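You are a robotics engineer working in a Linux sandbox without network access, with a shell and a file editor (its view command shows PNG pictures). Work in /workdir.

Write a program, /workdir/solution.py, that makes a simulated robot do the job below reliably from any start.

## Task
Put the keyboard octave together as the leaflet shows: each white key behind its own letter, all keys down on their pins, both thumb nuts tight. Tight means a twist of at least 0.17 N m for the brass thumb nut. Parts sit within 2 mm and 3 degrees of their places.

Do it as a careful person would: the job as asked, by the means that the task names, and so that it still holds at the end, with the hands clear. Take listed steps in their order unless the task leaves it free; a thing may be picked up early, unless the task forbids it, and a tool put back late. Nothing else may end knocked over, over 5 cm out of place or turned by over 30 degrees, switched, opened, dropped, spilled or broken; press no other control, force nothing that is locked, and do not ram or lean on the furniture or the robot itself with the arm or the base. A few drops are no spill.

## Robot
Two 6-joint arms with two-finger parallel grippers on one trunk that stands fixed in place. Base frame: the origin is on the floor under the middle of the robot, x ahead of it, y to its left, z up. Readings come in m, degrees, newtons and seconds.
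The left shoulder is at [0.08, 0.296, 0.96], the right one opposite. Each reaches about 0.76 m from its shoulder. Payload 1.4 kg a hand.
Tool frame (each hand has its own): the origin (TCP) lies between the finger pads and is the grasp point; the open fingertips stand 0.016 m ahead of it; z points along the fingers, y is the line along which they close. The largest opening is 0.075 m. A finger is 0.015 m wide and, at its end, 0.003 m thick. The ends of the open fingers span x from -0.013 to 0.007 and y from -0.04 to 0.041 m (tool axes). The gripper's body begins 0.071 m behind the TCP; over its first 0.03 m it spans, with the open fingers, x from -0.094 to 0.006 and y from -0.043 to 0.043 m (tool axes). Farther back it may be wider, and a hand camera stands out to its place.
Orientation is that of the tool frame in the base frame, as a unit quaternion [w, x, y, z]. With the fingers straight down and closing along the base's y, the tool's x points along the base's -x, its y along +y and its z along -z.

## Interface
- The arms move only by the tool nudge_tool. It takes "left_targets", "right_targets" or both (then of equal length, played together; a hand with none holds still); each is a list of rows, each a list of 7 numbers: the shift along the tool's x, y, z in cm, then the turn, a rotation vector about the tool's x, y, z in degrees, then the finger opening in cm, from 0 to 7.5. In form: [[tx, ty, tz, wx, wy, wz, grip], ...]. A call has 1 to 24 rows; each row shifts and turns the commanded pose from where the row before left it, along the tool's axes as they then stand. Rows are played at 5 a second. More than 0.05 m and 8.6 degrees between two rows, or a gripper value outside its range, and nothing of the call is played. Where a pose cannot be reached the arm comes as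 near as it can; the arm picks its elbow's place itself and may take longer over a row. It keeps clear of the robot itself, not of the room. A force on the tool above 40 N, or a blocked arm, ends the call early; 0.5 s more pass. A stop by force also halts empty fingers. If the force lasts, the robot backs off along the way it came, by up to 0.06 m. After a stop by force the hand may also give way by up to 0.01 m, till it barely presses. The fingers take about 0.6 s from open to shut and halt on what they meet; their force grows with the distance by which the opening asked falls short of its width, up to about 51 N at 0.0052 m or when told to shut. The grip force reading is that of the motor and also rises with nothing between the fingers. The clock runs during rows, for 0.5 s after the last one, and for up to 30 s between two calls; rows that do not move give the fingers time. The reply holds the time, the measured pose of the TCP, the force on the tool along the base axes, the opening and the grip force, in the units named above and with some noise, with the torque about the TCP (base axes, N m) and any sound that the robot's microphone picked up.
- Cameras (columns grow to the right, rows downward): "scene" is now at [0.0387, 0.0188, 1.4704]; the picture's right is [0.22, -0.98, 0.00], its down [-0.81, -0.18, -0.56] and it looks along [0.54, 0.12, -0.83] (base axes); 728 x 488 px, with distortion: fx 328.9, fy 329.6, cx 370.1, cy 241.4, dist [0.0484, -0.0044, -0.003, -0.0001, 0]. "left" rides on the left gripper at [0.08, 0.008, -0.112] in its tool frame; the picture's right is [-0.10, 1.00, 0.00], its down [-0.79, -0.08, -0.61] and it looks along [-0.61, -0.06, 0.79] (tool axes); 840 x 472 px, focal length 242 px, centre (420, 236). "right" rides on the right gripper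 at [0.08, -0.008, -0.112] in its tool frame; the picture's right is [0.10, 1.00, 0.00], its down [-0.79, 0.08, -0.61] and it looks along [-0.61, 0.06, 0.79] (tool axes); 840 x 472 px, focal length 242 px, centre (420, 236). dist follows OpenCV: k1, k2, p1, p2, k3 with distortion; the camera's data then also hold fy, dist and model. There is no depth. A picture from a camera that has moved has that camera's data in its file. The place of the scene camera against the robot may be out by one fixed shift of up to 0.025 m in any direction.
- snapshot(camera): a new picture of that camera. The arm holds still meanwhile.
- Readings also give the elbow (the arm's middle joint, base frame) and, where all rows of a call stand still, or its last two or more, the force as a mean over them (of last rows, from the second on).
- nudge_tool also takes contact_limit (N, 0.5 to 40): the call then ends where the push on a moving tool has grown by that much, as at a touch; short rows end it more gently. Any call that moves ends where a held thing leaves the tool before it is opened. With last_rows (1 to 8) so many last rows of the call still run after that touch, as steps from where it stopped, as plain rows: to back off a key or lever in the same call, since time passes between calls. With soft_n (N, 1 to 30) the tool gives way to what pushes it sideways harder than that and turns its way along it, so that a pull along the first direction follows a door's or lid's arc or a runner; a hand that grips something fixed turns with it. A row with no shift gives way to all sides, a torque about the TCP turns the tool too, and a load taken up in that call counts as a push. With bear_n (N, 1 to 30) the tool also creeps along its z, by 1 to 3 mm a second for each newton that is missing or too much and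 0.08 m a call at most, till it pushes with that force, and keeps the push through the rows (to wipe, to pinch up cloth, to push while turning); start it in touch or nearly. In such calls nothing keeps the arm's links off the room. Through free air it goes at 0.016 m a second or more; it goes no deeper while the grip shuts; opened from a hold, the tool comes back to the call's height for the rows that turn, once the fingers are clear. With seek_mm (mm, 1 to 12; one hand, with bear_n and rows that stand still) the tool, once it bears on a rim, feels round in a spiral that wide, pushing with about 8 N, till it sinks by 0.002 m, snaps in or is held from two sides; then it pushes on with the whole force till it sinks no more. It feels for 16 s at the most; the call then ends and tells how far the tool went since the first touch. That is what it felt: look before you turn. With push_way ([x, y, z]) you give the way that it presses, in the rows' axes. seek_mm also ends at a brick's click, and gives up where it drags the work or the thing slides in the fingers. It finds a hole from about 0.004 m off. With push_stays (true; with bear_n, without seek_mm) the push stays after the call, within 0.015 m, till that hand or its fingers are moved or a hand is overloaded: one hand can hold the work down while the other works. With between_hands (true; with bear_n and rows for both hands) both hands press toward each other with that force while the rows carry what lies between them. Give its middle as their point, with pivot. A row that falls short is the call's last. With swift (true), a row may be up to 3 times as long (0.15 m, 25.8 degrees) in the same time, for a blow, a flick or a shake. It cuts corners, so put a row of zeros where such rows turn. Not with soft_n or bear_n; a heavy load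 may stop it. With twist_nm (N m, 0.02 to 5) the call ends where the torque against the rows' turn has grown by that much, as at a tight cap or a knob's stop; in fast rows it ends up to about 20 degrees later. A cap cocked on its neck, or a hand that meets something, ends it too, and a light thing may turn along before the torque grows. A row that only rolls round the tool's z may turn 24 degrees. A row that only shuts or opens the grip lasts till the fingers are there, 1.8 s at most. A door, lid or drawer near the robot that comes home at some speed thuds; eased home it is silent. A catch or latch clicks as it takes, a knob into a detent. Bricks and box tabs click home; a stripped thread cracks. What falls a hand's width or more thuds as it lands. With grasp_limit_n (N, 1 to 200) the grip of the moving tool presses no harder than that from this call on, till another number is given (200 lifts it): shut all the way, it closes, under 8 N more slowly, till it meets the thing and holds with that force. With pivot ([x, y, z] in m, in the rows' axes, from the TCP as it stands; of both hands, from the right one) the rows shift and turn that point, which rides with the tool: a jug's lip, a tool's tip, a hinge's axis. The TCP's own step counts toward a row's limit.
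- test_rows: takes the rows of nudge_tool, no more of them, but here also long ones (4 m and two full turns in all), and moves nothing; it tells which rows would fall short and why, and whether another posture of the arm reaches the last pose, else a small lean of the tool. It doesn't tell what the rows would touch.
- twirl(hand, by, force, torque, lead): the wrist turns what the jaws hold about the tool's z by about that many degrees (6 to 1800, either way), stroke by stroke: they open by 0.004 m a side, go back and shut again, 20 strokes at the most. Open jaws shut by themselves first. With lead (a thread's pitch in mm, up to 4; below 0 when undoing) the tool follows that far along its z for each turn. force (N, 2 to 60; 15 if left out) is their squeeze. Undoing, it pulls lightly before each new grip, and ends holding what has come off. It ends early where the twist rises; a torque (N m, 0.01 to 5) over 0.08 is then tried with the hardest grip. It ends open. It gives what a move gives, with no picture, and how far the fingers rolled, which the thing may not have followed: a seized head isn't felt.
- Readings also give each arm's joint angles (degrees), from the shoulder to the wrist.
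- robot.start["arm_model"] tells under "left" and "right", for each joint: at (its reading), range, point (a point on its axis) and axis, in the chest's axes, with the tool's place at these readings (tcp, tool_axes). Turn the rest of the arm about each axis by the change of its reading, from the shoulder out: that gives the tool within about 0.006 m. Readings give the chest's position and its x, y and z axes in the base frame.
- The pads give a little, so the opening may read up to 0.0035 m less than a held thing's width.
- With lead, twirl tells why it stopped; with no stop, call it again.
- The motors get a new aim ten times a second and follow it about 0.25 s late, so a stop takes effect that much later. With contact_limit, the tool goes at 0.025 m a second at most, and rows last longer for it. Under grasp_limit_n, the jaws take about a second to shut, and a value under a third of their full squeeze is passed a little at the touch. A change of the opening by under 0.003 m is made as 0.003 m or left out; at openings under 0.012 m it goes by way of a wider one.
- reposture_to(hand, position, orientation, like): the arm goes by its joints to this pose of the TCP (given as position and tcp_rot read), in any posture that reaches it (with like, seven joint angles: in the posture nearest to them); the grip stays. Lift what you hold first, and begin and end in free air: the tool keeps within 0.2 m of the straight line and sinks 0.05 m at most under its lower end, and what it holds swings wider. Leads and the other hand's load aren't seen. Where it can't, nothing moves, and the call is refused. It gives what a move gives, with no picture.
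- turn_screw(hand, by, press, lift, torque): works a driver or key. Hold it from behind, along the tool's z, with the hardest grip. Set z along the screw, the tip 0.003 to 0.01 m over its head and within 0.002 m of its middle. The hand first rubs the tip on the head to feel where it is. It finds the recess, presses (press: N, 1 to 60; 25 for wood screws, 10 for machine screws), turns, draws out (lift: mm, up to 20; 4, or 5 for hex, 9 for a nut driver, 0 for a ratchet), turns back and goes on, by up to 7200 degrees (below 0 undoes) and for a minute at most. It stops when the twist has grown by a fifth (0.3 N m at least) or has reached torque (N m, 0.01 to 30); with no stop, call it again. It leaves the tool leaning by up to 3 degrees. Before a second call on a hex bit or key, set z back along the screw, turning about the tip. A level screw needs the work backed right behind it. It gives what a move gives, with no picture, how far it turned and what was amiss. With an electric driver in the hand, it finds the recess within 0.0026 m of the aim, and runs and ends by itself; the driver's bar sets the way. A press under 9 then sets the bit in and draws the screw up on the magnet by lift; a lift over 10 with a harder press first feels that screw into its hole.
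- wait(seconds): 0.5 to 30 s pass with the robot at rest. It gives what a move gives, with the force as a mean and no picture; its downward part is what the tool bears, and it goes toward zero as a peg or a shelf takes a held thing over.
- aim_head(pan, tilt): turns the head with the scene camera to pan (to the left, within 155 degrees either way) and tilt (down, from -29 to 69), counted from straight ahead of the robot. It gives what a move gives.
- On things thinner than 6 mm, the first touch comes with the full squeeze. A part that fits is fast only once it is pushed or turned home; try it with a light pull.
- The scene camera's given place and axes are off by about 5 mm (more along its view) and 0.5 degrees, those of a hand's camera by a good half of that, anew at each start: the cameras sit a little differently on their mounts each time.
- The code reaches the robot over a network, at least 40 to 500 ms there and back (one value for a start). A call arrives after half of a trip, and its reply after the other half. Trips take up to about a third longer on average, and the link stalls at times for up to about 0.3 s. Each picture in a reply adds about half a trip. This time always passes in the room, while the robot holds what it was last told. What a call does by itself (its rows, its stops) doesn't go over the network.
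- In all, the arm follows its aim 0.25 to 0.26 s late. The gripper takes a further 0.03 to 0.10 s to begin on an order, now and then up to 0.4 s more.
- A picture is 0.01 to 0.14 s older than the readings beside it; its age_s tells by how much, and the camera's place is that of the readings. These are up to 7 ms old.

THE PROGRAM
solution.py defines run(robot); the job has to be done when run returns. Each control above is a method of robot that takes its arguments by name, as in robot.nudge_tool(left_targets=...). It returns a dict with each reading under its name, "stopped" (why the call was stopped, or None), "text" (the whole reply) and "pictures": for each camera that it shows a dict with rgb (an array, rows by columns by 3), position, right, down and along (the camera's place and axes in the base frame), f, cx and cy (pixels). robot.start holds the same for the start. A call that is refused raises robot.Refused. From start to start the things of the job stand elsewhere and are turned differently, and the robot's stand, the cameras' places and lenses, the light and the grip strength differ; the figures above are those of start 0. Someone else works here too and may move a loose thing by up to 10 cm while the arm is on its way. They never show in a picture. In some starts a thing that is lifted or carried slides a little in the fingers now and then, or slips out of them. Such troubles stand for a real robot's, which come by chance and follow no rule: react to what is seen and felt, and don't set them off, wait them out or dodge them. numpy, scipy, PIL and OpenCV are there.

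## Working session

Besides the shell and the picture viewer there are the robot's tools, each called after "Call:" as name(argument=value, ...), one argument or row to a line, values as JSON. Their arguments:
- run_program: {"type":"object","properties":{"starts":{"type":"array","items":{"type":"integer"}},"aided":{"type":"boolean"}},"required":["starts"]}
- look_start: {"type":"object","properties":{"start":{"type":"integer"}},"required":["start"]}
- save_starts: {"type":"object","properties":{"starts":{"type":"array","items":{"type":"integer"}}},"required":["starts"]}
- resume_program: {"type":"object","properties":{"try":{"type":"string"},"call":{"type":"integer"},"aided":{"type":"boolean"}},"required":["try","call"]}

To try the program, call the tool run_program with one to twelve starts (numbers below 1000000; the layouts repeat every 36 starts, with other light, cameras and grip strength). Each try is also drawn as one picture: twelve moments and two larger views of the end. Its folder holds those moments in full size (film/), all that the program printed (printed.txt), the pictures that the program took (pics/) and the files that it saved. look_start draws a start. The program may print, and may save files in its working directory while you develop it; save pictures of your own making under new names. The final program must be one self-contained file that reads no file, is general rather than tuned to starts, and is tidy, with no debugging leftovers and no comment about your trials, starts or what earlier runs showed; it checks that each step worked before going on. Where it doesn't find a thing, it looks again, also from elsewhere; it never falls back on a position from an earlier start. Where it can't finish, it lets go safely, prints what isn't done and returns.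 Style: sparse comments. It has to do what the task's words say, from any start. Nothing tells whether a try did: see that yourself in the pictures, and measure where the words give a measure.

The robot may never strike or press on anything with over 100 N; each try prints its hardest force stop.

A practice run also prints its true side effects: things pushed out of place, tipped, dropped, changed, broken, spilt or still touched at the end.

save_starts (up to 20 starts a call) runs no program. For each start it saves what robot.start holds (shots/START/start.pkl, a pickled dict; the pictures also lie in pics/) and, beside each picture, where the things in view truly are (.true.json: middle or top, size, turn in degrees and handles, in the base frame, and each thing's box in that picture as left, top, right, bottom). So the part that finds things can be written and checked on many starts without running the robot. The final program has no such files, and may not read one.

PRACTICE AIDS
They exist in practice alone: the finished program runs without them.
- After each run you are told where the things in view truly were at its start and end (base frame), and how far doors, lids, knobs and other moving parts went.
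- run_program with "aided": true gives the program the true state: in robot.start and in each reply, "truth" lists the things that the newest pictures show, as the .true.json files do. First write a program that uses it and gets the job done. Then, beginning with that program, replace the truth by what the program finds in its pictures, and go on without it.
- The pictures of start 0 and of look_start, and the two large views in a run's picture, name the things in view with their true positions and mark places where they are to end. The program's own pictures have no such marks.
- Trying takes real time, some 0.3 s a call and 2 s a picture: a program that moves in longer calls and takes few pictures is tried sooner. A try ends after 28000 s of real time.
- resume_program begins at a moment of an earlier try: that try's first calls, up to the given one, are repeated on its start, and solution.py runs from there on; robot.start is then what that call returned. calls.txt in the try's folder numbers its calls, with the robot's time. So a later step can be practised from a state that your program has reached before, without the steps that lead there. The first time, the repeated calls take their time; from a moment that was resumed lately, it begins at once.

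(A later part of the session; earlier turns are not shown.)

```bash
cd /workdir && sed -n 520,745p src/j_job.py; cat src/e_arm.py
```

```text
    def __init__(self, robot):
        self.robot, self.bench, self.done, self.absences = robot, Bench(), 0, 0
        self.last, self.failed = None, []
        self.hands = [Hand(robot, name, self.bench) for name in ("left", "right")]

    def only(self, hand):
        for other in self.hands:
            if other is not hand:
                other.park()
        return hand

    def scene(self):
        picture = self.robot.snapshot(camera="scene")["pictures"]["scene"]
        return View(picture, Node(self.bench.head_fix @ camera_pose(picture)))

    def survey(self):
        """Finds the frame and the parts anew."""
        bench, (pan, tilt) = self.bench, self.robot.start["head pan, tilt"]
        self.only(None)
        bench.memory, bench.loose, before = bench.loose, [], bench.frame and bench.frame.world
        for aside in (0, 15, -15):
            if aside:
                self.robot.aim_head(pan=pan + aside, tilt=tilt)
            chart = Chart(self.scene())
            if not bench.find_frame(chart):
                continue
            first = bench.table is None
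            if first:
                bench.level(chart.view, [bench.frame])
                bench.find_table(chart)
            bench.find_parts(chart)
            if first:
                bench.level(chart.view, bench.things(bench.leaflet))
                bench.find_table(chart)
                bench.find_ground(chart)
            if not bench.missing():
                break
        if aside:
            self.robot.aim_head(pan=pan, tilt=tilt)
        if bench.table is None:
            raise Trouble("the frame is not to be seen")
        if before is not None and np.linalg.norm((bench.frame.world - before)[:3, 3]) > 4:
            for hand in self.hands:
                hand.frame_fix = EYE

    def scan(self, kinds):
        """Looks the table over with the hand cameras till parts of these kinds show."""
        for hand, bearing in [(hand, side * angle) for angle in (-25, 0, 20) for hand, side in zip(self.hands, (1, -1))]:
            self.only(hand).fix, hand.grip = EYE, 75
            hand.travel(shift(*hand.chain.points[0][:2], TABLE) @ turn(z=bearing) @ shift(430, 0, 200) @ grip_axes(0, 25))
            view, _, screen = hand.look()
            self.bench.find_parts(Chart(view, [screen]))
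            if all(kinds.count(kind) <= sum(base(part.kind) == kind for part in self.bench.loose) for kind in kinds):
                return True
        return False

    def calibrate(self, hand):
        before = self.bench.frame.world
        self.only(hand).calibrate()
        if not self.bench.find_frame(Chart(self.scene())) or np.linalg.norm((self.bench.frame.world - before)[:3, 3]) > 4:
            raise Mislaid("the frame has been moved")
        return True

    def planner(self, kind, relief, ground, parking=False):
        for hand in self.hands:
            hand.fix = EYE
        holds = [(hand, grasp) for hand in self.hands for grasp in grasps_of(kind)]
        for hand, grasp in holds:
            stages = [stage for other, tried, stage in self.failed if hand is other and np.allclose(grasp.pose, tried)]
            grasp.cost, grasp.seating = grasp.cost + 1.5 * stages.count("pick"), 2.0 * stages.count("seat")
        return Planner(holds, kind, relief, ground, parking)

    def carry(self, part, leg, seat):
        """Does one leg of a part's way, to a resting place or to its seat."""
        _, hand, grasp, part.local, place = leg
        self.failed.append([hand, grasp.pose, "pick"])
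        if self.only(hand).pick(part, grasp):
            if place is None:
                self.failed[-1][2] = "seat"
                self.fit(hand, seat)
            elif place[2, 2] < 0.9:
                hand.turn_over(place)
            else:
                hand.set_down(place)
        self.failed.pop()

    def fit(self, hand, seat):
        options = seat @ alike(hand.held.kind)
        tools = options @ hand.grasp.pose
        seat = options[np.argmin(strain(hand, tools, hand.grasp.width) + hand.stretch(tools))]
        hand.insert(seat)
        self.bench.count(self.done + 1)
        self.last = hand, inv(self.bench.frame.world) @ seat
        hand.let_go()

    def fit_next(self):
        bench = self.bench
        _, kind, seat = bench.todo[0]
        seat, legs = bench.frame.world @ seat, []
        parts = sorted((part for part in bench.loose if base(part.kind) == kind), key=lambda part: part.middle[0])
        parts = [part for part in parts if part.kind in TIPPED] or parts
        if not parts:
            if self.scan([kind]):
                return
            bench.fallen.add(kind)
            raise Mislaid(f"no {describe(kind)} is to be seen")
        planners = [self.planner(part.kind, bench.relief(part), bench.ground) for part in parts]
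        for part, planner in zip(parts, planners):
            leg = planner.carry(part.world, seat)
            legs += [(part, leg)] if leg else []
            if leg and leg[0] < 4:
                break
        if legs:
            return self.carry(*min(legs, key=lambda item: item[1][0]), seat)
        for part, planner in zip(parts, planners):
            way = planner.drag(part.world)
            if way:
                self.only(way[0]).drag(part, *way[1:])
                return self.survey()
        raise Trouble(f"the {describe(kind)} is out of reach")

    def finish(self):
        """Sees the part fitted last home."""
        (kind, seat), (hand, turned), frame = self.bench.fitted[-1], self.last, self.bench.frame.world
        if kind != "nut":
            return self.only(hand).confirm(kind, frame @ turned)
        relief = self.bench.relief()
        options = [(arm.span(frame @ seat, grasp, relief), arm, grasp) for arm in self.hands for grasp in grasps_of(kind) if grasp.final]
        turns, hand, grasp = max(options, key=lambda option: len(option[0]) - 8 * option[2].cost)
        if len(turns) < 8:
            raise Trouble("the thumb nut is out of reach")
        self.only(hand).tighten(frame @ seat, grasp, turns[0], turns[-1])
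        self.survey()

    def advance(self):
        """Takes the next step with the part whose turn it is. It is True once that part is home."""
        if len(self.bench.fitted) == self.done:
            return self.fit_next()
        try:
            self.finish()
        except Absent:
            self.absences += 1
            if self.absences % 2 == 0:
                self.bench.count(self.done)
            raise
        self.done, self.absences, self.failed = self.done + 1, 0, []
        return True

    def fetch_frame(self):
        """Clears a lane and draws the frame within easy reach of both arms."""
        bench, options = self.bench, []
        here = bench.frame.world
        if here[0, 3] > NEAREST + 15 and bench.missing():
            self.scan([kind for _, kind, _ in bench.todo])
        for x in np.r_[np.arange(NEAREST, here[0, 3] - 15, 6.0), here[0, 3]]:
            goal = Part("frame", shift(x - here[0, 3]) @ here)
            lane = widen(Relief.patch(np.vstack([apply(t, goal.shape.corners[0]) for t in (here, goal.world)])), 6)
            blockers = [p for p in bench.loose if x < here[0, 3] and Relief.sample(lane, p.world[None], hull_points(p.kind))[0].any()]
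            if x == here[0, 3] or bench.table[footprint(goal)].all():
                options.append((((x + 10 - NEAREST) / 25) ** 2 + 2 * len(blockers), goal, lane, blockers))
        for _, goal, lane, blockers in sorted(options, key=lambda option: option[0]):
            for part in sorted(blockers, key=lambda item: item.kind != "rail")[:1]:
                seat = next(seat for _, kind, seat in bench.todo if kind == base(part.kind))
                planner = self.planner(part.kind, bench.relief(part, [goal]), bench.ground & ~widen(lane, 6), True)
                leg = planner.carry(part.world, goal.world @ seat, bench.relief(part))
                if leg:
                    return self.carry(part, leg, None)
            if not blockers:
                if goal.world[0, 3] == here[0, 3]:
                    return True
                self.only(min(self.hands, key=lambda hand: pinch(hand, [here, goal.world])[0])).pull_frame(goal.world)
                self.survey()
                return bench.frame.world[0, 3] < goal.world[0, 3] + 12

    def persist(self, step, *arguments):
        """Repeats a step till it is done, and looks round again after each trouble."""
        troubles, upset = 0, False
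        for _ in range(30):
            try:
                if upset:
                    for hand in self.hands:
                        hand.withdraw()
                    self.survey()
                upset = False
                if step(*arguments):
                    return
            except Trouble as trouble:
                troubles, upset = troubles + 1, True
                if troubles > 8:
                    raise
                print(f"Looking again: {trouble}.")
        raise Trouble("a step doesn't come to an end")

    def prepare(self):
        for hand in self.hands:
            hand.resume()
        self.survey()
        for hand in self.hands:
            self.persist(self.calibrate, hand)
        self.persist(self.fetch_frame)

    def assemble(self):
        while self.done < len(seats()):
            self.persist(self.advance)
        self.only(None)

    def give_up(self):
        for hand in self.hands:
            for action in (hand.withdraw, hand.withdraw, hand.park):
                with suppress(Trouble):
                    action()


def run(robot):
    job = Job(robot)
    try:
        job.prepare()
        job.assemble()
        print("The keyboard octave is together, and both thumb nuts are tight.")
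    except Trouble as trouble:
        job.give_up()
        print(f"Stopped because {trouble}. Not done: {', '.join(name for name, _, _ in seats()[job.done:])}.")


MOUNTS = {"left": (79.79, 7.67, -110.8, -28.44, -31.38, 91.77), "right": (80.11, -7.82, -110.6, -30.57, -27.71, 81.12)}
FRICTION = np.array([0.4, 1.5, 1.0, 1.1, 0.85, 0.75])  # degrees by which a moving joint trails its aim
SHAKE = np.array([0.13, 0.05, 0.05, 0.05, 0.05, 0.05])  # degrees by which a small step may be out
BULGES = np.array([(80, 0, -112, 1), (-35, 45, -85, 1), (-35, -45, -85, 1), (0, 0, 0, 1), (-45, 0, -160, 1)])
TRUNK = 193.0
ROW_UNITS = np.r_[np.full(3, 0.1), np.full(3, np.degrees(1))]
CHOICES = [np.nonzero([n >> i & 1 for i in range(6)])[0] for n in range(1, 64)]


class Stopped(Trouble):
    """The robot ended a move early."""


def between(a, b, share):
    return a @ untwist(twist(inv(a) @ b) * share)


def paces(a, b, pace, ease):
    """Shares of the way between two poses, one for each row."""
    step = inv(a) @ b
    count = int(max(np.linalg.norm(step[:3, 3]), 4.5 * angle_of(step)) / pace) + 1
    return np.r_[np.arange(1.0, count), count - np.array([0.45, 0.12, 0.0] if ease else [0.0])] / count


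class Arm:
    """One arm with the model of its errors. Its poses are true ones, in the world that the cameras see."""

    def __init__(self, robot, name):
        start = robot.start
        self.robot, self.name = robot, name
        chest = pose(np.array(start["chest position"]) * 1000, np.array(start["chest axes"]).T)
        self.chain = Chain(start["arm_model"][name], chest)
        self.mount = untwist(np.r_[MOUNTS[name][:3], np.radians(MOUNTS[name][3:])])
        self.offsets, self.base, self.fix = np.zeros(6), EYE, EYE
        self.read(start)
        self.aim, self.sent, self.grip, self.load = self.q, self.chain.forward(self.q), 75.0, np.zeros(6)
        self.lags = np.c_[np.zeros(6), FRICTION, np.zeros(6)]
        self.doubt = np.array([np.diag([0.5, 0.3, 0.3 * (0 < i < 4)]) ** 2 for i in range(6)])
        self.stick = np.full((6, 2), 0.25)

    def read(self, reply):
        name = self.name
        q = np.array(reply[name + "_joint angles"])[JOINTS]
        read = read_pose(reply[name + "_position"], reply[name + "_tcp_rot"])
        tool = self.chain.forward(q)
        weights = np.r_[np.full(3, 1 / 0.05), np.full(3, 1 / np.radians(0.05))]
        miss = np.r_[read[:3, 3] - tool[:3, 3], rotvec(read[:3, :3] @ tool[:3, :3].T)] * weights
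        jac = self.chain.rates(q) * weights[:, None]
        self.q = q + np.linalg.solve(jac.T @ jac + np.eye(6) / 0.035 ** 2, jac.T @ miss)
        self.opening, self.reply = reply[name + "_opening"] * 1000, reply
        self.force, self.moment = np.array(reply[name + "_force"]), np.array(reply[name + "_moment"])

    def model(self, q):
        return self.fix @ self.base @ self.chain.forward(q + self.offsets)

    @property
    def pose(self):
        return self.model(self.q)

    def joints(self, goal, slack=4.0):
        """The joint readings at which the tool has this pose, or None if it is out of easy reach."""
        q = self.chain.solve(inv(self.fix @ self.base) @ goal)
        if q is None:
            return None
        return q - self.offsets if self.chain.slack(q - self.offsets) > slack else None

    def slack(self, goals):
        """Degrees to spare at each of these poses. There are none where the hand would meet the trunk."""
        goals = inv(self.fix @ self.base) @ goals
        clear = (goals[:, 0] @ BULGES.T).min(1) > TRUNK
        return np.where(clear, self.chain.slack(self.chain.guess(goals) - self.offsets), -1.0)

    def stretch(self, goals):
        """What it costs that the elbow is nearly straight at these poses, where small steps come out badly."""
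        elbow = self.chain.guess(inv(self.fix @ self.base) @ goals)[:, 2] - self.offsets[2]
        return (np.maximum(60 - np.nan_to_num(elbow), 0) / 10) ** 2

    def rates(self, point):
        back = self.fix @ self.base
        rates = self.chain.rates(self.q + self.offsets, apply(inv(back), point))
        return np.vstack([back[:3, :3] @ rates[:3], back[:3, :3] @ rates[3:]])

    def features(self, q, way):
        reach = np.linalg.norm((self.chain.forward(q)[:3, 3] - self.chain.points[0])[:2])
        return np.c_[np.ones(6), way * np.ones(6), np.full(6, (reach - 400) / 100)]

    def lead(self, q, way=0.0):
        """The aim that brings the joints to q against gravity and friction, coming this way."""
        return q + self.load + (self.lags * self.features(q, way)).sum(1)

    def call(self, control, **arguments):
        """The reply of a control, or None if it is refused."""
        try:
            self.read(getattr(self.robot, control)(**arguments))
        except self.robot.Refused:
            return None
        return self.reply

    def rows(self, start, end, size):
        """The rows from one aim to the next. The robot takes two decimals, so the rest is carried over."""
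        goal = self.chain.forward(end)
        step = twist(inv(self.sent) @ goal) * ROW_UNITS * np.any(start != end)
        count = int(max(np.linalg.norm(step[:3]) / 4.9, np.linalg.norm(step[3:]) / 8.5) / size) + 1
        if count == 1:
            self.sent = self.sent @ untwist(step.round(2) / ROW_UNITS)
            return [[*step.round(2), self.grip / 10]]
        stops = np.linspace(start, end, count + 1)
        return [row for a, b in zip(stops, stops[1:]) for row in self.rows(a, b, size)]

    def play(self, aims, **options):
        size = 3 if options.get("swift") else 1
        rows = np.array([row for a, b in zip([self.aim, *aims], aims) for row in self.rows(a, b, size)])
        for part in np.array_split(rows, (len(rows) + 23) // 24):
            reply = self.call("nudge_tool", **{self.name + "_targets": part.tolist()}, **options)
            if not reply or reply["stopped"] or "out of reach" in reply["text"]:
                self.resume()
                raise Stopped(f"the {self.name} arm stopped ({reply and reply['stopped'] or 'out of reach'})")
        self.aim = aims[-1]

    def resume(self):
        """Makes the aim known, at the start and after the robot has changed it."""
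        self.load = np.zeros(6)
        self.aim = self.lead(self.q)
        t = self.chain.forward(self.aim)
        if not self.call("reposture_to", hand=self.name, position=(t[:3, 3] / 1000).tolist(),
                         orientation=np.roll(Rotation.from_matrix(t[:3, :3]).as_quat(), 1).tolist(),
                         like=self.reply[self.name + "_joint angles"]):
            self.aim = self.q
        self.sent = self.chain.forward(self.aim)

    def squeeze(self, opening):
        self.grip = float(np.clip(opening, 0, 75))
        self.play([self.aim] * 3)

    def follow(self, path, learn=True, **options):
        """Leads the joints through these readings, and learns how far they trail."""
        way, last, aims = np.zeros(6), self.q, []
        for q in path:
            way, last = np.clip(way + (q - last) / 0.3, -1, 1), q
            aims.append(self.lead(q, way))
        self.play(aims + aims[-1:] + [self.lead(last)], **options)
        for i, x in enumerate(self.features(last, way)):
            if learn and abs(way[i]) == 1:
                gain = self.doubt[i] @ x / (x @ self.doubt[i] @ x + 0.3 ** 2)
                self.lags[i] += gain * np.clip(last[i] - self.q[i], -1.5, 1.5)
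                self.doubt[i] += np.diag([0.06, 0.02, 0.0]) ** 2 - np.outer(gain, x @ self.doubt[i])

    def reachable(self, poses):
        path = [self.joints(goal, 1.0) for goal in poses]
        if any(q is None for q in path):
            raise Trouble(f"the {self.name} arm can't reach along its way")
        return path

    def path(self, goals, pace):
        return self.reachable([between(here, goal, share) for here, goal in zip([self.pose, *goals], goals)
                               for share in paces(here, goal, pace, goal is goals[-1])])

    def move(self, *goals, pace=30.0, **options):
        """Goes through these poses along straight lines."""
        self.follow(self.path(goals, pace), **options)

    def swing(self, *stops, pace=34.0):
        """Goes through these joint readings, easing into each."""
        path = [self.q]
        for q in stops:
            first = path[-1]
            path += [first + (q - first) * share for share in paces(self.model(first), self.model(q), pace, True)]
        self.follow(path[1:])

    def rise(self, height, pace=12.0):
        """Goes straight up, or by the shoulder where that is out of reach."""
        goal = shift(z=height) @ self.pose
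        if self.joints(goal, 1.5) is None or self.chain.slack(self.q) < 1.5:
            self.swing(self.q + np.eye(6)[1] * height / self.arc(np.zeros(3))[2], pace=pace)
        else:
            self.move(goal, pace=pace)

    def haul(self, goal, pace=8.0):
        """Goes to a pose against a load, and then lets the joints go slack."""
        path = self.path([goal], pace)
        for q in path + path[-1:]:
            self.follow([q], learn=False)
            self.load = np.clip(self.load + 0.6 * (q - self.q), -9, 9)
        self.relax()

    def relax(self):
        self.load = np.zeros(6)
        self.play([self.lead(self.q)] * 2)

    def arc(self, point):
        """How a point of the tool moves for each degree of the shoulder."""
        return self.rates(apply(self.pose, point))[:3, 1]

    def dip(self, point, floor):
        """Brings a point of the tool to a height with the shoulder alone, so that it keeps to a known arc."""
        q = self.q.copy()
        for _ in range(3):
            q[1] += (floor - apply(self.pose, point)[2]) / self.arc(point)[2]
            self.follow(np.linspace(self.q, q, 5)[1:], learn=False)
            if apply(self.pose, point)[2] < floor + 1.0:
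                return True
        return False

    def lower(self, goal, point, spare=1.0, push=9.0):
        """Goes down to a pose, and aims deeper by up to push while a point of the tool stays above it."""
        extra = 0.0
        while True:
            self.move(shift(z=-extra) @ goal, pace=5.0, learn=False)
            short = (apply(self.pose, point) - apply(goal, point))[2]
            if short < spare or extra >= push:
                return short < spare
            extra = min(extra + max(short, 2.0), push)

    def step(self, change):
        """Moves joints by small angles, with a short pulse of their aims that breaks the friction."""
        way, before = np.sign(change), self.q
        side = (np.arange(6), (way > 0).astype(int))
        pulse = self.lead(before, way) + way * (self.stick[side] + np.minimum(np.abs(change) / 0.55, 1.0 + np.abs(change)))
        self.play([self.lead(before)] * int(np.abs(self.lead(before) - self.aim).max() > 0.3) + [pulse, self.lead(before + change)])
        moved = (self.q - before) * way
        short = np.where(moved < 0.03, np.minimum(np.abs(change), 0.2) + 0.1, np.abs(change) - moved)
        self.stick[side] = np.clip(self.stick[side] + np.abs(way) * np.clip(short, -0.35, 0.35), -0.6, 1.3)
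        stray = (self.q - before) * (moved <= 0)
        self.load = np.clip(self.load - np.clip(stray, -0.8, 0.8) * (np.abs(stray) > 0.45), -3, 3)

    def miss(self, goal, point, scale, glide=False):
        """How far a point of the tool is from its goal in units of scale, and what the joints do about it.

        With glide, the level part is what will be left after a dip."""
        here, weights = self.pose, np.diag(1 / np.r_[scale[:3], np.radians(scale[3:])])
        miss = np.r_[apply(goal, point) - apply(here, point), rotvec(goal[:3, :3] @ here[:3, :3].T)]
        rates = self.rates(apply(here, point))
        if glide:
            weights[:2, 2] = -np.diag(weights)[:2] * rates[:2, 1] / rates[2, 1]
        return weights @ miss, weights @ rates

    def correct(self, miss, jac):
        """One step against a miss, with those joints that promise the least error."""
        noise, options = (jac ** 2).sum(0), []
        for chosen in CHOICES:
            part, change = jac[:, chosen], np.zeros(6)
            change[chosen] = np.linalg.solve(part.T @ part + np.diag(noise[chosen]) * 0.02, part.T @ miss)
            cost = ((miss - jac @ change) ** 2).sum() + noise[chosen] @ (SHAKE[chosen] ** 2 + (0.15 * change[chosen]) ** 2)
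            options.append((cost, change))
        change = min(options, key=lambda option: option[0])[1]
        self.step(change * min(1.0, 1.5 / np.abs(change).max()))

    def settle(self, goal, point, scale, glide=False, tries=12):
        """Steps till a point of the tool is within scale (mm and degrees, world axes) of its goal."""
        for _ in range(tries):
            miss, jac = self.miss(goal, point, scale, glide)
            if np.abs(miss).max() < 1:
                break
            self.correct(miss, jac)
        self.stick = 0.25 + 0.8 * (self.stick - 0.25)

    def look(self, sigma=(2.0, 0.4)):
        """A picture of the hand camera, the node of the tool and the node of the hand that hides things."""
        tool = Node(self.pose, sigma=spread(*sigma))
        picture = self.robot.snapshot(camera=self.name)["pictures"][self.name]
        return View(picture, Node(self.mount, parent=tool)), tool, Node(EYE, hand_shape(self.opening), tool, margin=1.5)
```

```bash
cd /workdir && cat src/b_shapes.py; cat src/h_map.py
```

```text
# ---------------------------------------------------------------- the parts
# x runs to the back of the keyboard and y to its left. A part's origin lies under its rear hole.

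LETTERS = "CDEFGAB"
PITCH = 23.6
BOARD, FELT = 20.9, 24.9
PIN_X, PIN_TOP, GUIDE_TOP = 58.85, 48.3, 34.5
DOT_X = -106.15
STUD_X, STUD_Y, STUD_TOP, SHANK_TOP = 75.2, 97.8, 68.2, 55.2
DOWEL_X, DOWEL_TOP = -45.4, 38.0
WHITE_Y = [75.74, 47.2, 18.66, 4.94, -22.07, -48.73, -75.74]
BLACK_Y = [62.07, 32.33, -8.73, -35.4, -62.07]
TAILS = [12.73, 15.1, 12.73, 12.73, 12.06, 12.06, 12.73]
CHEEK_TOP = BOARD + 21.4
RAIL_TOP = CHEEK_TOP + 12.0


def head_y(i):
    return (3 - i) * PITCH - WHITE_Y[i]


def frame_shape():
    s = Shape()
    s.box(-90.2, 90.2, -114, 114, 4, BOARD)
    for x0, x1 in ((-57.25, -35.7), (-6.95, 10.5), (49.5, 80.9)):
        s.box(x0, x1, -82.1, 82.1, BOARD, FELT)
    for i in range(7):
        s.ring(-78.5, (3 - i) * PITCH, BOARD, 7.5, 20)
    for y in WHITE_Y + BLACK_Y:
        s.rod(PIN_X, y, FELT + 2, PIN_TOP - 2.5, 1.2)
    for side in (1, -1):
        s.rod(DOWEL_X, side * STUD_Y, BOARD + 1, DOWEL_TOP - 3, 3.0, 8)
        s.rod(STUD_X, side * STUD_Y, BOARD + 1, STUD_TOP - 3.5, 3.0, 8)
    return s


def white_shape(i):
    s, t, y = Shape(), TAILS[i] / 2, head_y(i)
    s.block(-78.7, 26.25, -t, t, 0, 16)
    s.block(-124.5, -78.15, y - 11.27, y + 11.27, 0, 16)
    outline = [(26.25, -t), (26.25, t), (-78.15, t), (-78.15, y + 11.27), (-124.5, y + 11.27), (-124.5, y - 11.27),
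               (-78.15, y - 11.27), (-78.15, -t)]
    s.outline([(x, v) for x, v in outline if x != -78.15 or abs(y + np.sign(v) * (11.27 - t)) > 1], 0, 16)
    s.line((-8.2, -t, 16), (-8.2, t, 16))
    s.ring(0, 0, 16, 2.05, 8)
    s.ring(DOT_X, y, 16, 7.86, 20)
    return s


def black_shape():
    s = Shape()
    s.box(-76.5, 26.25, -6.25, 6.25, 0, 16.05)
    s.drop((s.points[:, 0] < -76) & (s.points[:, 2] > 16))
    foot, top = ([(a, -5.17, z), (b, -5.17, z), (b, 5.17, z), (a, 5.17, z)] for a, b, z in ((-75.8, -3, 16), (-71.55, -7.5, 27.8)))
    s.solid(foot + top)
    s.loop(top)
    for a, b in zip(foot, top):
        s.line(a, b)
    return s


def cheek_shape():
    s = Shape()
    s.box(-135.55, 15.1, -13.38, 13.38, 0, CHEEK_TOP - BOARD)
    for x in (0, DOWEL_X - STUD_X):
        s.ring(x, 0, CHEEK_TOP - BOARD, 3.5, 24)
    return s


def rail_shape():
    """Its origin lies under its middle, and x runs along it."""
    s = Shape()
    s.box(-111.1, 111.1, -8.88, 8.88, 0, 12)
    for x in (STUD_Y, -STUD_Y):
        s.ring(x, 0, 12, 3.67, 24)
    return s


def nut_shape(hub=False):
    """The knurled disc stands on a narrow hub, which shows only when the nut has tipped."""
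    s = Shape(2.0)
    if hub:
        s.rod(0, 0, 0, 4, 6.5, 16)
        s.ring(0, 0, 0, 6.6, 20)
        s.ring(0, 0, 4, 6.6, 20)
    s.rod(0, 0, 4, 14, 11.75, 24)
    s.ring(0, 0, 14, 11.9, 36)
    s.ring(0, 0, 4, 11.9, 36)
    s.ring(0, 0, 14, 2.95, 12)
    return s


def finger_shape(side):
    """In the tool's axes, with the pad at y = 0."""
    s = Shape(2.0)
    at = lambda x, y, z: (x, side * y, z)
    s.line(at(6.2, 3.03, 15.2), at(6.3, 7.7, -11.45))
    s.line(at(6.3, 7.7, -11.45), at(6.61, 20.16, -41.94))
    s.line(at(-7.73, -0.38, 13.02), at(-45.0, 1.9, -29.15))
    s.line(at(5.08, 0.32, 17.15), at(-7.73, -0.38, 13.02))
    s.line(at(5.08, 1.92, 17.15), at(5.08, 0.12, 17.15))
    return s


def hand_shape(opening):
    s = Shape()
    for side in (1, -1):
        at = lambda x, y, z: (x, side * (opening / 2 + y), z)
        waist = [at(6.3, 1, -11.5), at(6.3, 7.7, -11.5), at(-29.5, 1, -11.5), at(-29.5, 7.7, -11.5)]
        s.solid(waist + [at(6, 0, 17), at(6, 2.7, 17), at(-7.7, -0.3, 13), at(-7.7, 3.2, 13)])
        s.solid(waist + [at(7, 2, -62), at(7, 23, -48), at(7, 24, -62), at(-74, 3, -62), at(-74, 24, -62)])
    s.block(-94, 12, -43 - opening / 4, 43 + opening / 4, -101, -57)
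    s.block(-80, -8, -34, 34, -200, -101)
    return s


def leaflet_shape():
    s = Shape(6.0)
    card = [(0, -212, 0), (0, 212, 0), (151, 212, 261), (151, -212, 261)]
    s.loop(card)
    s.solid(card + [(230, -212, 0), (230, 212, 0)])
    return s


def grounded(shape, place, give):
    """This pose, with the shape let down on the table and its ends free to give way by some degrees."""
    centre = np.average([c.mean(0) for c in shape.corners], 0, [ConvexHull(c).volume for c in shape.corners])
    options = [turn(y=pitch) @ place for pitch in np.linspace(-give, give, 71)]
    options = [shift(z=-apply(t, np.vstack(shape.corners))[:, 2].min()) @ t for t in options]
    return min(options, key=lambda t: apply(t, centre)[2])


def tipped_shape(kind):
    """The shape of a tipped part as it lies, and the upright part's pose in it."""
    s, source = Shape(), nut_shape(True) if base(kind) == "nut" else SHAPES[base(kind)]
    rest = grounded(source, turn(x=90 * quarters(kind)), 7.0 * (base(kind) in LETTERS))
    s.join(source, rest)
    return s, rest


def base(kind):
    return kind.partition("/")[0]


def quarters(kind):
    """A kind such as "C/1" is a part that lies rolled by so many quarter turns about its x."""
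    return int(kind.partition("/")[2] or 0)


def faces(name):
    """The kinds that a part may be, by the face that it lies on."""
    return [name] + [kind for kind in TIPPED if base(kind) == name]


def middle_of(kind):
    corners = np.vstack(SHAPES[kind].corners)
    return (corners.min(0) + corners.max(0)) / 2 * [1, 1, 0]


def reversal(kind):
    return shift(*2 * middle_of(kind)) @ turn(z=180)


def righted(kind):
    """The kind after a quarter turn toward upright."""
    return base(kind) + "/1" * (quarters(kind) == 2)


SHAPES = {"black": black_shape(), "cheek": cheek_shape(), "rail": rail_shape(), "nut": nut_shape(),
          "frame": frame_shape(), "leaflet": leaflet_shape(), **{k: white_shape(i) for i, k in enumerate(LETTERS)}}
TIPPED = [f"{key}/{n}" for key in LETTERS for n in (1, 2, 3)] + ["black/1", "black/3", "cheek/1", "rail/1", "nut/1", "nut/2"]
RESTS = {kind: tipped_shape(kind)[1] for kind in TIPPED}
SHAPES.update({kind: tipped_shape(kind)[0] for kind in TIPPED})
LIKENESS = {"cheek": [EYE, shift(DOWEL_X - STUD_X) @ turn(z=180)],
            **{kind: [EYE, reversal(kind)] for kind in ("cheek/1", "rail", "rail/1")},
            **{kind: [turn(z=a) for a in range(0, 360, 20)] for kind in ("nut", "nut/2")}}


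# ---------------------------------------------------------------- searching the whole table

WHITE = (0.92, -0.35, -0.23)
TINTS = {"black": (-0.29, -0.28, -0.26), "cheek": (0.01, 0.10, 0.03), "rail": (0.32, -0.08, 0.09),
         "nut": (0.05, -0.09, 0.47), "frame": (-0.18, 0.42, -0.34)}
TINT_NOISE = np.array([0.16, 0.04, 0.05])
HUES = dict(zip(LETTERS, (-7, 25, 72, 150, 204, 254, 286)))
PLAY = np.r_[0.3, 0.25, 0.15, np.radians([0.3, 0.1, 0.2])]
ON_TABLE = np.r_[6, 6, 0.01, 1e-4, 1e-4, np.radians(6)]


def stencil(kind):
    """A filter that adds up a thing's own colour and takes off the same colour round it, with its height."""
    solids, height = SHAPES[kind].corners, np.vstack(SHAPES[kind].corners)[:, 2].max() * 0.7
    if kind == "frame":
        solids, height = solids[1:4], FELT
    elif kind == "leaflet":
        solids, height = [plane(0, 24, -212, 212, 0, 4)], 0
    elif kind in LETTERS:
        solids = [np.minimum(corners, (-8, 99, 99)) for corners in solids]
    middle = middle_of(kind) * (kind != "leaflet")
    half = int(np.linalg.norm((np.vstack(solids) - middle)[:, :2], axis=1).max() / Relief.CELL) + 8
    inside = np.zeros((2 * half + 1,) * 2, np.uint8)
    for corners in solids:
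        cells = (corners - middle)[:, 1::-1] / Relief.CELL + half
        cv2.fillConvexPoly(inside, cv2.convexHull(np.round(cells * 16).astype(np.int32)), 1, shift=4)
    gap = cv2.distanceTransform(1 - inside, cv2.DIST_L2, 3)
    outside = (gap > 1.5) & (gap < 5.5)
    if kind == "leaflet":
        outside[half + 12:] = False
    return (inside / inside.sum() - outside / outside.sum()).astype(np.float32), middle, height


class Chart:
    """A picture laid flat on the table."""
    GRID = np.dstack([np.moveaxis(np.indices(Relief.SIZE), 0, -1) * Relief.CELL + Relief.CORNER, np.full(Relief.SIZE, TABLE)])

    def __init__(self, view, screens=()):
        self.view, self.screens = view, list(screens)
        self.tints = view.tints(plane(300, 700, -400, 400, TABLE, 10), screens).astype(np.float32)
        coarse = self.GRID[::3, ::3]
        shown = view.shows(coarse.reshape(-1, 3), screens).reshape(coarse.shape[:2])
        self.shown = np.repeat(np.repeat(shown, 3, 0), 3, 1)

    def flat(self, height=0.0):
        uv = self.view.pixels(self.GRID + height * UP).astype(np.float32)
        return cv2.remap(self.tints, uv, None, cv2.INTER_LINEAR) * self.shown[..., None]

    def outlines(self, kind, yaws):
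        """For each turn, how well the four edges of a bar's top show round each cell."""
        corners = np.vstack(SHAPES[kind].corners)
        half = np.ptp(corners, axis=0)[:2] / 2 / Relief.CELL
        tints = cv2.GaussianBlur(self.flat(corners[:, 2].max()) / np.float32([0.06, 0.03, 0.04]), (0, 0), 0.8)
        gx, gy = cv2.Sobel(tints, -1, 0, 1) / 8, cv2.Sobel(tints, -1, 1, 0) / 8
        xx, xy, yy, size = (gx * gx).sum(2), (gx * gy).sum(2), (gy * gy).sum(2), int(np.linalg.norm(half)) + 3
        for yaw in yaws:
            sides = []
            for k in (0, 1):
                c, s = turn(z=yaw + 90 * k)[:2, 0].tolist()
                power = c * c * xx + 2 * c * s * xy + s * s * yy
                edge = power / (power + 0.25) * (power / (xx + yy + 1e-6)) ** 2
                for sign in (1, -1):
                    ends = size + sign * half[k] * np.array([s, c]) + np.outer([-0.9, 0.9], [c, -s]) * half[1 - k]
                    line = cv2.polylines(np.zeros((2 * size + 1,) * 2, np.uint8), [np.int32(ends * 16)], False, 255, 1, cv2.LINE_AA, 4)
                    sides.append(cv2.filter2D(edge, -1, line / np.float32(line.sum())))
            yield np.sqrt(np.maximum(np.minimum(*sides[2:]) * (sides[0] + sides[1]) / 2, 0))

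    def hidden(self, thing, height):
        """The cells at which a thing hides what lies at this height."""
        eye = self.view.camera.world[:3, 3]
        rays = [apply(thing.world, corners) - eye for corners in thing.shape.corners]
        return np.any([Relief.patch(eye + ray * (TABLE + height - eye[2]) / ray[:, 2:]) for ray in rays], axis=0)

    def candidates(self, kind, count, odds):
        """The places that suit a thing of this kind best, as (value, pose). Bare wood needs its outline too."""
        kernel, middle, height = stencil(kind)
        tints, own = self.flat(height) / TINT_NOISE, TINTS.get(base(kind), WHITE) / TINT_NOISE
        share = tints @ own / (own @ own)
        aside = np.linalg.norm(tints - share[..., None] * own, axis=2) / (2 + 0.3 * np.linalg.norm(own))
        likeness = (np.clip(share, 0, 1) * np.exp(-0.5 * aside ** 2)).astype(np.float32)
        yaws = {"nut": [0], "nut/2": [0], "nut/1": range(0, 360, 45), "frame": range(-48, 49, 3), "leaflet": range(-24, 25, 2)}.get(
            kind, range(0, 360 // len(alike(kind)), 5))
        best, turns, half = np.zeros(Relief.SIZE, np.float32), np.zeros(Relief.SIZE), len(kernel) // 2
        outlines = self.outlines(kind, yaws) if base(kind) in ("cheek", "rail") else None
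        for yaw in yaws:
            value = cv2.filter2D(likeness, -1, cv2.warpAffine(kernel, cv2.getRotationMatrix2D((half, half), yaw, 1), kernel.shape))
            value = (value if outlines is None else 0.5 * value + 0.8 * next(outlines) ** 2) * odds
            turns[value > best], best = yaw, np.maximum(best, value)
        out = []
        while len(out) < count and best.max() > 0.12:
            cell = np.unravel_index(best.argmax(), best.shape)
            out.append((best[cell], pose(self.GRID[cell]) @ turn(z=turns[cell]) @ shift(*-middle)))
            near = np.vstack(SHAPES[kind].corners) * [1, 0.3, 1]
            best[widen(Relief.patch(apply(out[-1][1], near)), 12)] = 0
        return out

    def detect(self, kinds, count, odds, known, memory=()):
        """Up to count things that have one of these shapes and stand clear of the known ones, the surest first."""
        found, out = [], []
        for thing in known:
            odds = odds * ~footprint(thing, 4)
        options = [(value, kind, place) for kind in kinds for value, place in self.candidates(kind, count + 3, odds)]
        options += [(0.36, part.kind, part.world) for part in memory]
        for value, kind, place in sorted(options, key=lambda option: -option[0]):
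            if base(kinds[0]) == base(kinds[-1]) or not any(overlap(Part(kind, place), other) for other in found):
                for part in [Part(kind, place)] + [Part(kind, place @ reversal(kind))] * (base(kind) == "black"):
                    part.sigma = ON_TABLE
                    find(self.view, part, known, self.screens, [(6, 1), (3, 1), (0, 0), (0, 0), (0, 0), (3, 1.5)], 1)
                    shown = min(1.0, part.seen / (2 if base(kind) == "nut" else 8))
                    part.merit, part.sigma = value * part.score ** 2 * shown * (0.85 if kind in TIPPED else 1.0), None
                    found.append(part)
        for part in sorted(found, key=lambda item: -item.merit):
            if len(out) < count and part.merit > 0.08 and not any(overlap(part, other) for other in out + known):
                out.append(part)
        return out

    def front_edge(self, frame):
        """Where the table ends before the frame, along the frame's x."""
        xs = np.arange(-110.0, -420.0, -1.0)
        points = apply(frame.world, [[(x, y, 0) for y in range(-330, 331, 6)] for x in xs])
        colours = np.log(np.maximum(self.view.colours(self.view.pixels(points)), 0) + 6)
        steps = np.percentile(np.linalg.norm(colours[6:] - colours[:-6], axis=2), 35, axis=1)
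        first = np.argmax(steps > 0.16)
        return xs[3 + first + steps[first:first + 5].argmax()]

    def clutter(self, explained):
        """Where something else than the bare table shows."""
        tints = cv2.GaussianBlur(self.flat(), (0, 0), 1.5)
        odd = (np.linalg.norm(tints[..., 1:], axis=2) > 0.25) | (tints[..., 0] > 0.45)
        return widen(cv2.morphologyEx((odd & ~explained).astype(np.uint8), cv2.MORPH_OPEN, np.ones((4, 4))), 12)


def footprint(thing, margin=0):
    return widen(Relief.patch(apply(thing.world, np.vstack(thing.shape.corners))), margin)


def overlap(a, b):
    """Whether much of a lies on b's ground."""
    if b.kind == "leaflet" or np.linalg.norm(a.middle - b.middle) > 260:
        return False
    return Relief.sample(footprint(b), a.world[None], body_points(a.kind) * [1, 0.5, 1])[0].mean() > 0.4


def hue_misses(view, key, letters):
    """By how many degrees the hue of a white key's dot differs from the hue of each letter."""
    y = head_y(LETTERS.index(key.kind))
    spots = (plane(-4.5, 4.5, -4.5, 4.5, 16, 1.5) + (DOT_X, y, 0), plane(-92, -84, -5, 5, 16, 2) + (0, y, 0))
    dot, white = (view.colours(view.pixels(apply(key.world, s))).mean(0) + 1 for s in spots)
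    red, green, blue = dot / white
    return np.abs(wrap(np.degrees(np.arctan2(green - blue, red - green)) - np.array([HUES[k] for k in letters])))


def veneer(view, key):
    """How much whiter a key that lies on its side is along the edge where its top should be."""
    i, side = LETTERS.index(base(key.kind)), 2 - quarters(key.kind)
    line = [(x, head_y(i) + side * 11.27 if x < -78 else side * TAILS[i] / 2, 0) for x in range(-120, -12, 4)]
    top, bottom = (view.pixels(apply(key.world @ RESTS[key.kind] @ shift(z=z), line)) for z in (15.4, 0.6))
    colours = np.log(np.maximum(view.colours(top), 1) / np.maximum(view.colours(bottom), 1))
    return np.sum((colours[:, 2] - colours[:, 0])[view.inside(top)]) / len(line)


def other_ways(part):
    """The other ways in which a part may lie, where it was taken for this one."""
    centre = shift(*part.middle) @ turn(z=heading(part.world))
    return [Part(kind, centre @ turn(z=yaw) @ shift(*-middle_of(kind))) for kind in faces(base(part.kind))
            for yaw in range(0, 360 // len(alike(kind)) - 19, 45 if kind == "nut/1" else 180) if yaw or kind != part.kind]


def recognise(view, part, reach, screens):
    """The part as a near view shows it, and whether it lies on the face and the way round that was thought."""
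    found = []
    for size in (reach, 1.9 * reach):
        guesses = [Part(part.kind, part.local)]
        for seen in guesses:
            turning = (0.6 * size + 12 * (seen.kind == "nut/1")) * (len(alike(seen.kind)) < 3)
            seen.sigma = np.r_[8, 8, 0.3 * reach + 1, np.radians([0.4, 0.4, 8])]
            find(view, seen, [], screens, [(size, 1.25 * size / reach)] * 2 + [(0, 0)] * 3 + [(turning, max(turning / 7.5, 1.2))])
            first, value = seen is guesses[0], seen.score - 0.05 * (size > reach)
            if seen.kind in TIPPED:
                value += 0.05 * first - 0.12 - 0.01 * abs(seen.local[2, 3] - TABLE)
                if base(seen.kind) in LETTERS and quarters(seen.kind) != 2:
                    value += 0.5 * min(veneer(view, seen), 0)
            found.append((value, first, seen))
            if first and reach > 5 and (seen.score < 0.85 or seen.kind in TIPPED or seen.kind == "black"):
                guesses += other_ways(part)
        _, first, seen = max(found, key=lambda item: item[0])
        if seen.score > 0.8:
            break
    return seen, first and abs(wrap(heading(inv(part.local) @ seen.local))) < 30 + 180 * (len(alike(seen.kind)) > 2)


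def name_keys(view, keys, letters):
    """Gives the white keys those of these letters that suit their dots best."""
    misses = np.array([hue_misses(view, key, letters) for key in keys]).reshape(-1, len(letters))
    gains = (70 ** 2 - np.minimum(misses, 70) ** 2).T * [key.merit for key in keys]
    pairs = zip(*linear_sum_assignment(gains.T, maximize=True))
    return [Part(letters[j], keys[i].local) for i, j in pairs if misses[i, j] < 60]


class Bench:
    """What is known of the things on the table."""

    def __init__(self):
        self.frame = self.leaflet = self.table = self.ground = self.clutter = None
        self.todo, self.loose, self.doubts, self.head_fix = seats(), [], [], EYE
        self.fitted, self.memory, self.fallen = [], [], set()

    def things(self, without=None):
        return [thing for thing in self.loose + [self.frame, self.leaflet] if thing not in (without, None)]

    def relief(self, without=None, extra=()):
        return Relief(self.things(without) + list(extra), self.clutter)

    def missing(self):
        kinds = [kind for _, kind, _ in self.todo]
        for part in self.loose:
            kinds.remove(base(part.kind))
        return kinds

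    def count(self, number):
        """Counts so many parts of the leaflet as fitted."""
        self.todo, self.fitted = seats()[number:], [(kind, seat) for _, kind, seat in seats()[:number]]
        self.frame.shape = frame_shape()
        for kind, seat in self.fitted:
            self.frame.shape.join(SHAPES[kind], seat)

    def bodies(self):
        """The bare frame and the fitted parts, each free within its play."""
        return [Node(self.frame.world, SHAPES["frame"])] + [
            Node(self.frame.world @ seat, SHAPES[kind], sigma=PLAY) for kind, seat in self.fitted]

    def find_frame(self, chart):
        if not self.fitted:
            found = chart.detect(["frame"], 1, 1.0, [])
            if found:
                self.frame, self.frame.shape = found[0], frame_shape()
            return bool(found)
        last, self.frame.sigma = self.frame.local, ON_TABLE
        for reach, step, angle in ((4, 2, 0), (108, 4, 30)):
            self.frame.local = last
            find(chart.view, self.frame, [], chart.screens, [(reach, step)] * 2 + [(0, 0)] * 3 + [(angle, 3)])
            if self.frame.score > 0.6:
                break
        else:
            self.frame.local = last
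        self.frame.sigma = None
        return self.frame.score > 0.6

    def level(self, view, things):
        """Finds the height and the lean of the scene camera from things of known size."""
        given = inv(self.head_fix) @ view.camera.world
        head = Node(pose(given[:3, 3]), sigma=np.r_[0.01, 0.01, 20, np.radians([0.5, 0.5, 0.001])])
        head.local = self.head_fix @ head.prior
        view.camera = Node(inv(head.prior) @ given, parent=head)
        for thing in things:
            thing.prior, thing.sigma = thing.local, ON_TABLE * [5, 5, 1, 1, 1, 1]
        fit([(view, things, [])], (3, 2, 2, 1.5))
        for thing in things:
            thing.sigma = None
        self.head_fix, view.camera = head.local @ inv(head.prior), Node(view.camera.world)

    def find_table(self, chart):
        """The table as far as its front edge and the leaflet show it."""
        local = apply(inv(self.frame.world), Chart.GRID)
        self.table = local[..., 0] > chart.front_edge(self.frame)
        for value, place in chart.candidates("leaflet", 1, (local[..., 0] > 90) & (np.abs(local[..., 1]) < 400)):
            if value > 0.3:
                self.leaflet = Part("leaflet", place)
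                self.table &= chart.view.clear(Chart.GRID.reshape(-1, 3), [self.leaflet]).reshape(Relief.SIZE)

    def find_parts(self, chart):
        """Adds what the chart shows of the missing parts."""
        away = np.linalg.norm(Chart.GRID - self.frame.world[:3, 3], axis=2)
        odds = np.exp(-(away / 700) ** 4) * self.table * ~footprint(self.frame) * ~widen(chart.hidden(self.frame, 10), 4)
        for place in self.doubts:
            odds *= np.where(np.linalg.norm(Chart.GRID - place, axis=2) < 20, 0.5, 1)
        if self.clutter is not None:
            odds *= np.where(self.clutter > 0, 0.6, 1)
        missing = self.missing()
        memory = [part for part in self.memory if all(np.linalg.norm(part.middle - place) > 20 for place in self.doubts)]
        letters = [kind for kind in missing if kind in LETTERS]
        if letters:
            keys = chart.detect("CDE", len(letters), odds, self.things(), [part for part in memory if part.kind in letters])
            self.loose += [key for key in name_keys(chart.view, keys, letters) if key.kind not in self.fallen]
        for name in ("black", "rail", "cheek", "nut", *sorted(self.fallen.intersection(LETTERS))):
            kinds, count = faces(name) if name in self.fallen else [name], self.missing().count(name)
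            if count:
                self.loose += chart.detect(kinds, count, odds, self.things(), [part for part in memory if part.kind in kinds])

    def find_ground(self, chart):
        """Where other things stand, and where a part may be set down."""
        corners = np.vstack([apply(t.world, np.vstack(t.shape.corners)) for t in self.things(self.leaflet)])
        explained = widen(Relief.patch(corners), 24)
        ground = Relief.patch(np.vstack([corners, corners - 150 * self.frame.world[:3, 0]]))
        self.ground = ground & ~widen(~self.table, 4)
        self.clutter = (chart.clutter(explained | widen(~self.table, 10)) & ~self.ground) * 60.0
```

```bash
cd /workdir && ls runs | grep 033 | head -3; cat runs/033_start30/printed.txt; sed -n 680,780p runs/033_start30/calls.txt | cut -c1-230; cat /tmp/t.py; cat dev/off.py
```

```text
033_start22
033_start23
033_start24
The keyboard octave is together, and both thumb nuts are tight.
680 1104.2 s nudge_tool
681 1104.6 s snapshot
682 1106.1 s nudge_tool
683 1107.9 s nudge_tool
684 1110.2 s nudge_tool
685 1114.7 s nudge_tool
686 1119.2 s nudge_tool
687 1122.5 s nudge_tool
688 1125.6 s nudge_tool
689 1125.7 s snapshot
690 1128.2 s nudge_tool
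691 1128.3 s snapshot
692 1129.7 s nudge_tool
693 1130.9 s nudge_tool
694 1132.3 s nudge_tool
695 1137.0 s nudge_tool
696 1140.5 s nudge_tool
697 1142.4 s nudge_tool
698 1147.5 s nudge_tool
699 1148.7 s nudge_tool
700 1150.0 s nudge_tool
701 1151.0 s nudge_tool
702 1152.5 s nudge_tool
703 1157.8 s nudge_tool
704 1161.3 s nudge_tool
705 1163.2 s nudge_tool
706 1168.3 s nudge_tool
707 1169.7 s nudge_tool
708 1171.0 s nudge_tool
709 1172.0 s nudge_tool
710 1173.4 s nudge_tool
711 1177.7 s nudge_tool
712 1181.2 s nudge_tool
713 1183.0 s nudge_tool
714 1188.2 s nudge_tool
715 1189.5 s nudge_tool
716 1191.0 s nudge_tool
717 1194.5 s nudge_tool
718 1198.0 s nudge_tool
719 1200.3 s nudge_tool
720 1205.4 s nudge_tool
721 1205.5 s snapshot
722 1207.1 s nudge_tool
723 1208.5 s nudge_tool
724 1212.4 s nudge_tool
725 1215.9 s nudge_tool
726 1217.8 s nudge_tool
727 1222.9 s nudge_tool
728 1224.2 s nudge_tool
729 1225.7 s nudge_tool
730 1230.8 s nudge_tool
731 1234.2 s nudge_tool
732 1236.1 s nudge_tool
733 1241.2 s nudge_tool
734 1242.4 s nudge_tool
735 1243.9 s nudge_tool
736 1248.5 s nudge_tool
737 1252.0 s nudge_tool
738 1253.9 s nudge_tool
739 1259.0 s nudge_tool
740 1260.2 s nudge_tool
741 1261.5 s nudge_tool
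742 1262.9 s nudge_tool
743 1267.2 s nudge_tool
744 1270.7 s nudge_tool
745 1272.5 s nudge_tool
746 1277.6 s nudge_tool
747 1277.7 s snapshot
748 1279.3 s nudge_tool
749 1280.6 s nudge_tool
750 1282.1 s nudge_tool
751 1286.8 s nudge_tool
752 1290.2 s nudge_tool
753 1292.6 s nudge_tool
754 1297.6 s nudge_tool
755 1298.9 s nudge_tool
756 1300.0 s nudge_tool
757 1301.0 s nudge_tool
758 1302.5 s nudge_tool
759 1307.3 s nudge_tool
760 1310.8 s nudge_tool
761 1312.6 s nudge_tool
762 1317.7 s nudge_tool
763 1318.8 s nudge_tool
764 1319.9 s nudge_tool
765 1321.1 s nudge_tool
766 1322.8 s nudge_tool
767 1324.2 s nudge_tool
768 1325.0 s reposture_to
769 1326.5 s nudge_tool
770 1328.0 s nudge_tool
771 1329.5 s nudge_tool
772 1330.9 s nudge_tool
773 1332.0 s nudge_tool
774 1334.3 s nudge_tool
775 1334.4 s snapshot
776 1336.8 s nudge_tool
777 1340.7 s nudge_tool
778 1344.6 s nudge_tool
779 1344.7 s snapshot
780 1351.4 s nudge_tool
exec(open('/workdir/dev/off.py').read())
class A: pass
arm=A(); arm.mount=S.untwist(np.r_[S.MOUNTS['left'][:3],np.radians(S.MOUNTS['left'][3:])])
def V(n): p=pic('33.32','%d_left'%n); return S.View(p,S.Node(S.camera_pose(p)))
S.fit_mount(arm,[(V(559),25.8),(V(564),60),(V(546),25.8)])
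b=S.Bench(); b.frame=S.Part('frame',S.shift(455,140,740)); b.count(12)
prev=None
for n in (546,549,551,554,556,559,564):
    v=V(n); tool=S.Node(v.camera.world@S.inv(arm.mount)); v.camera=S.Node(arm.mount,parent=tool)
    hand=S.Node(S.EYE,S.hand_shape(26 if n<560 else 60),tool,margin=1.5)
    ch=S.Part('cheek',S.inv(S.Grasp(-46+.45*20,13,20,26.8).pose),tool)
    if prev is None:
        best=[]
        for tilt in (12,20,28,36):
            c=S.Part('cheek',S.inv(S.Grasp(-46+.45*tilt,13,tilt,26.8).pose),tool); c.sigma=S.IN_HAND
            S.find(v,c,[],[hand],[(20,1.25),(0,0),(8,1.5),(0,0),(8,2),(0,0)]); best.append((c.score,c.local))
        chl=max(best,key=lambda x:x[0])[1]
        fw=tool.world@chl@S.inv(S.shift(S.STUD_X,S.STUD_Y,S.BOARD+45))
    ch.local=ch.prior=chl; ch.sigma=S.IN_HAND
    if n<560: S.fit([(v,[ch],[hand])],(3,2,1.5)); chl=ch.local
    fr=S.Node(fw,b.frame.shape,sigma=S.spread(10,3))
    S.find(v,fr,[],[hand,S.Node(ch.world,ch.shape,margin=1)],[(10,1.5),(24 if n>560 else 10,1.5),(40 if n>560 else 10,2),(0,0),(3,1.5),(3,1.5)]); fw=fr.world; prev=1
    print(n,'fr %.2f'%fr.score,tw(fw),'cheek %.2f'%ch.score,tw(S.inv(fw@S.shift(S.STUD_X,S.STUD_Y,S.BOARD))@ch.world),'tip in cheek',S.apply(S.inv(ch.local),S.TIP),'tip over board %.1f'%(S.apply(S.inv(fw)@tool.world,S.TIP)[2]-S.BOARD))
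exec(open('/workdir/dev/main.py').read())
import json
def pic(run,name):
    f=rundir(run)+'/pics/'+name; p=json.load(open(f+'.json')); p['rgb']=cv2.imread(f+'.png')[:,:,::-1].copy(); return p
```

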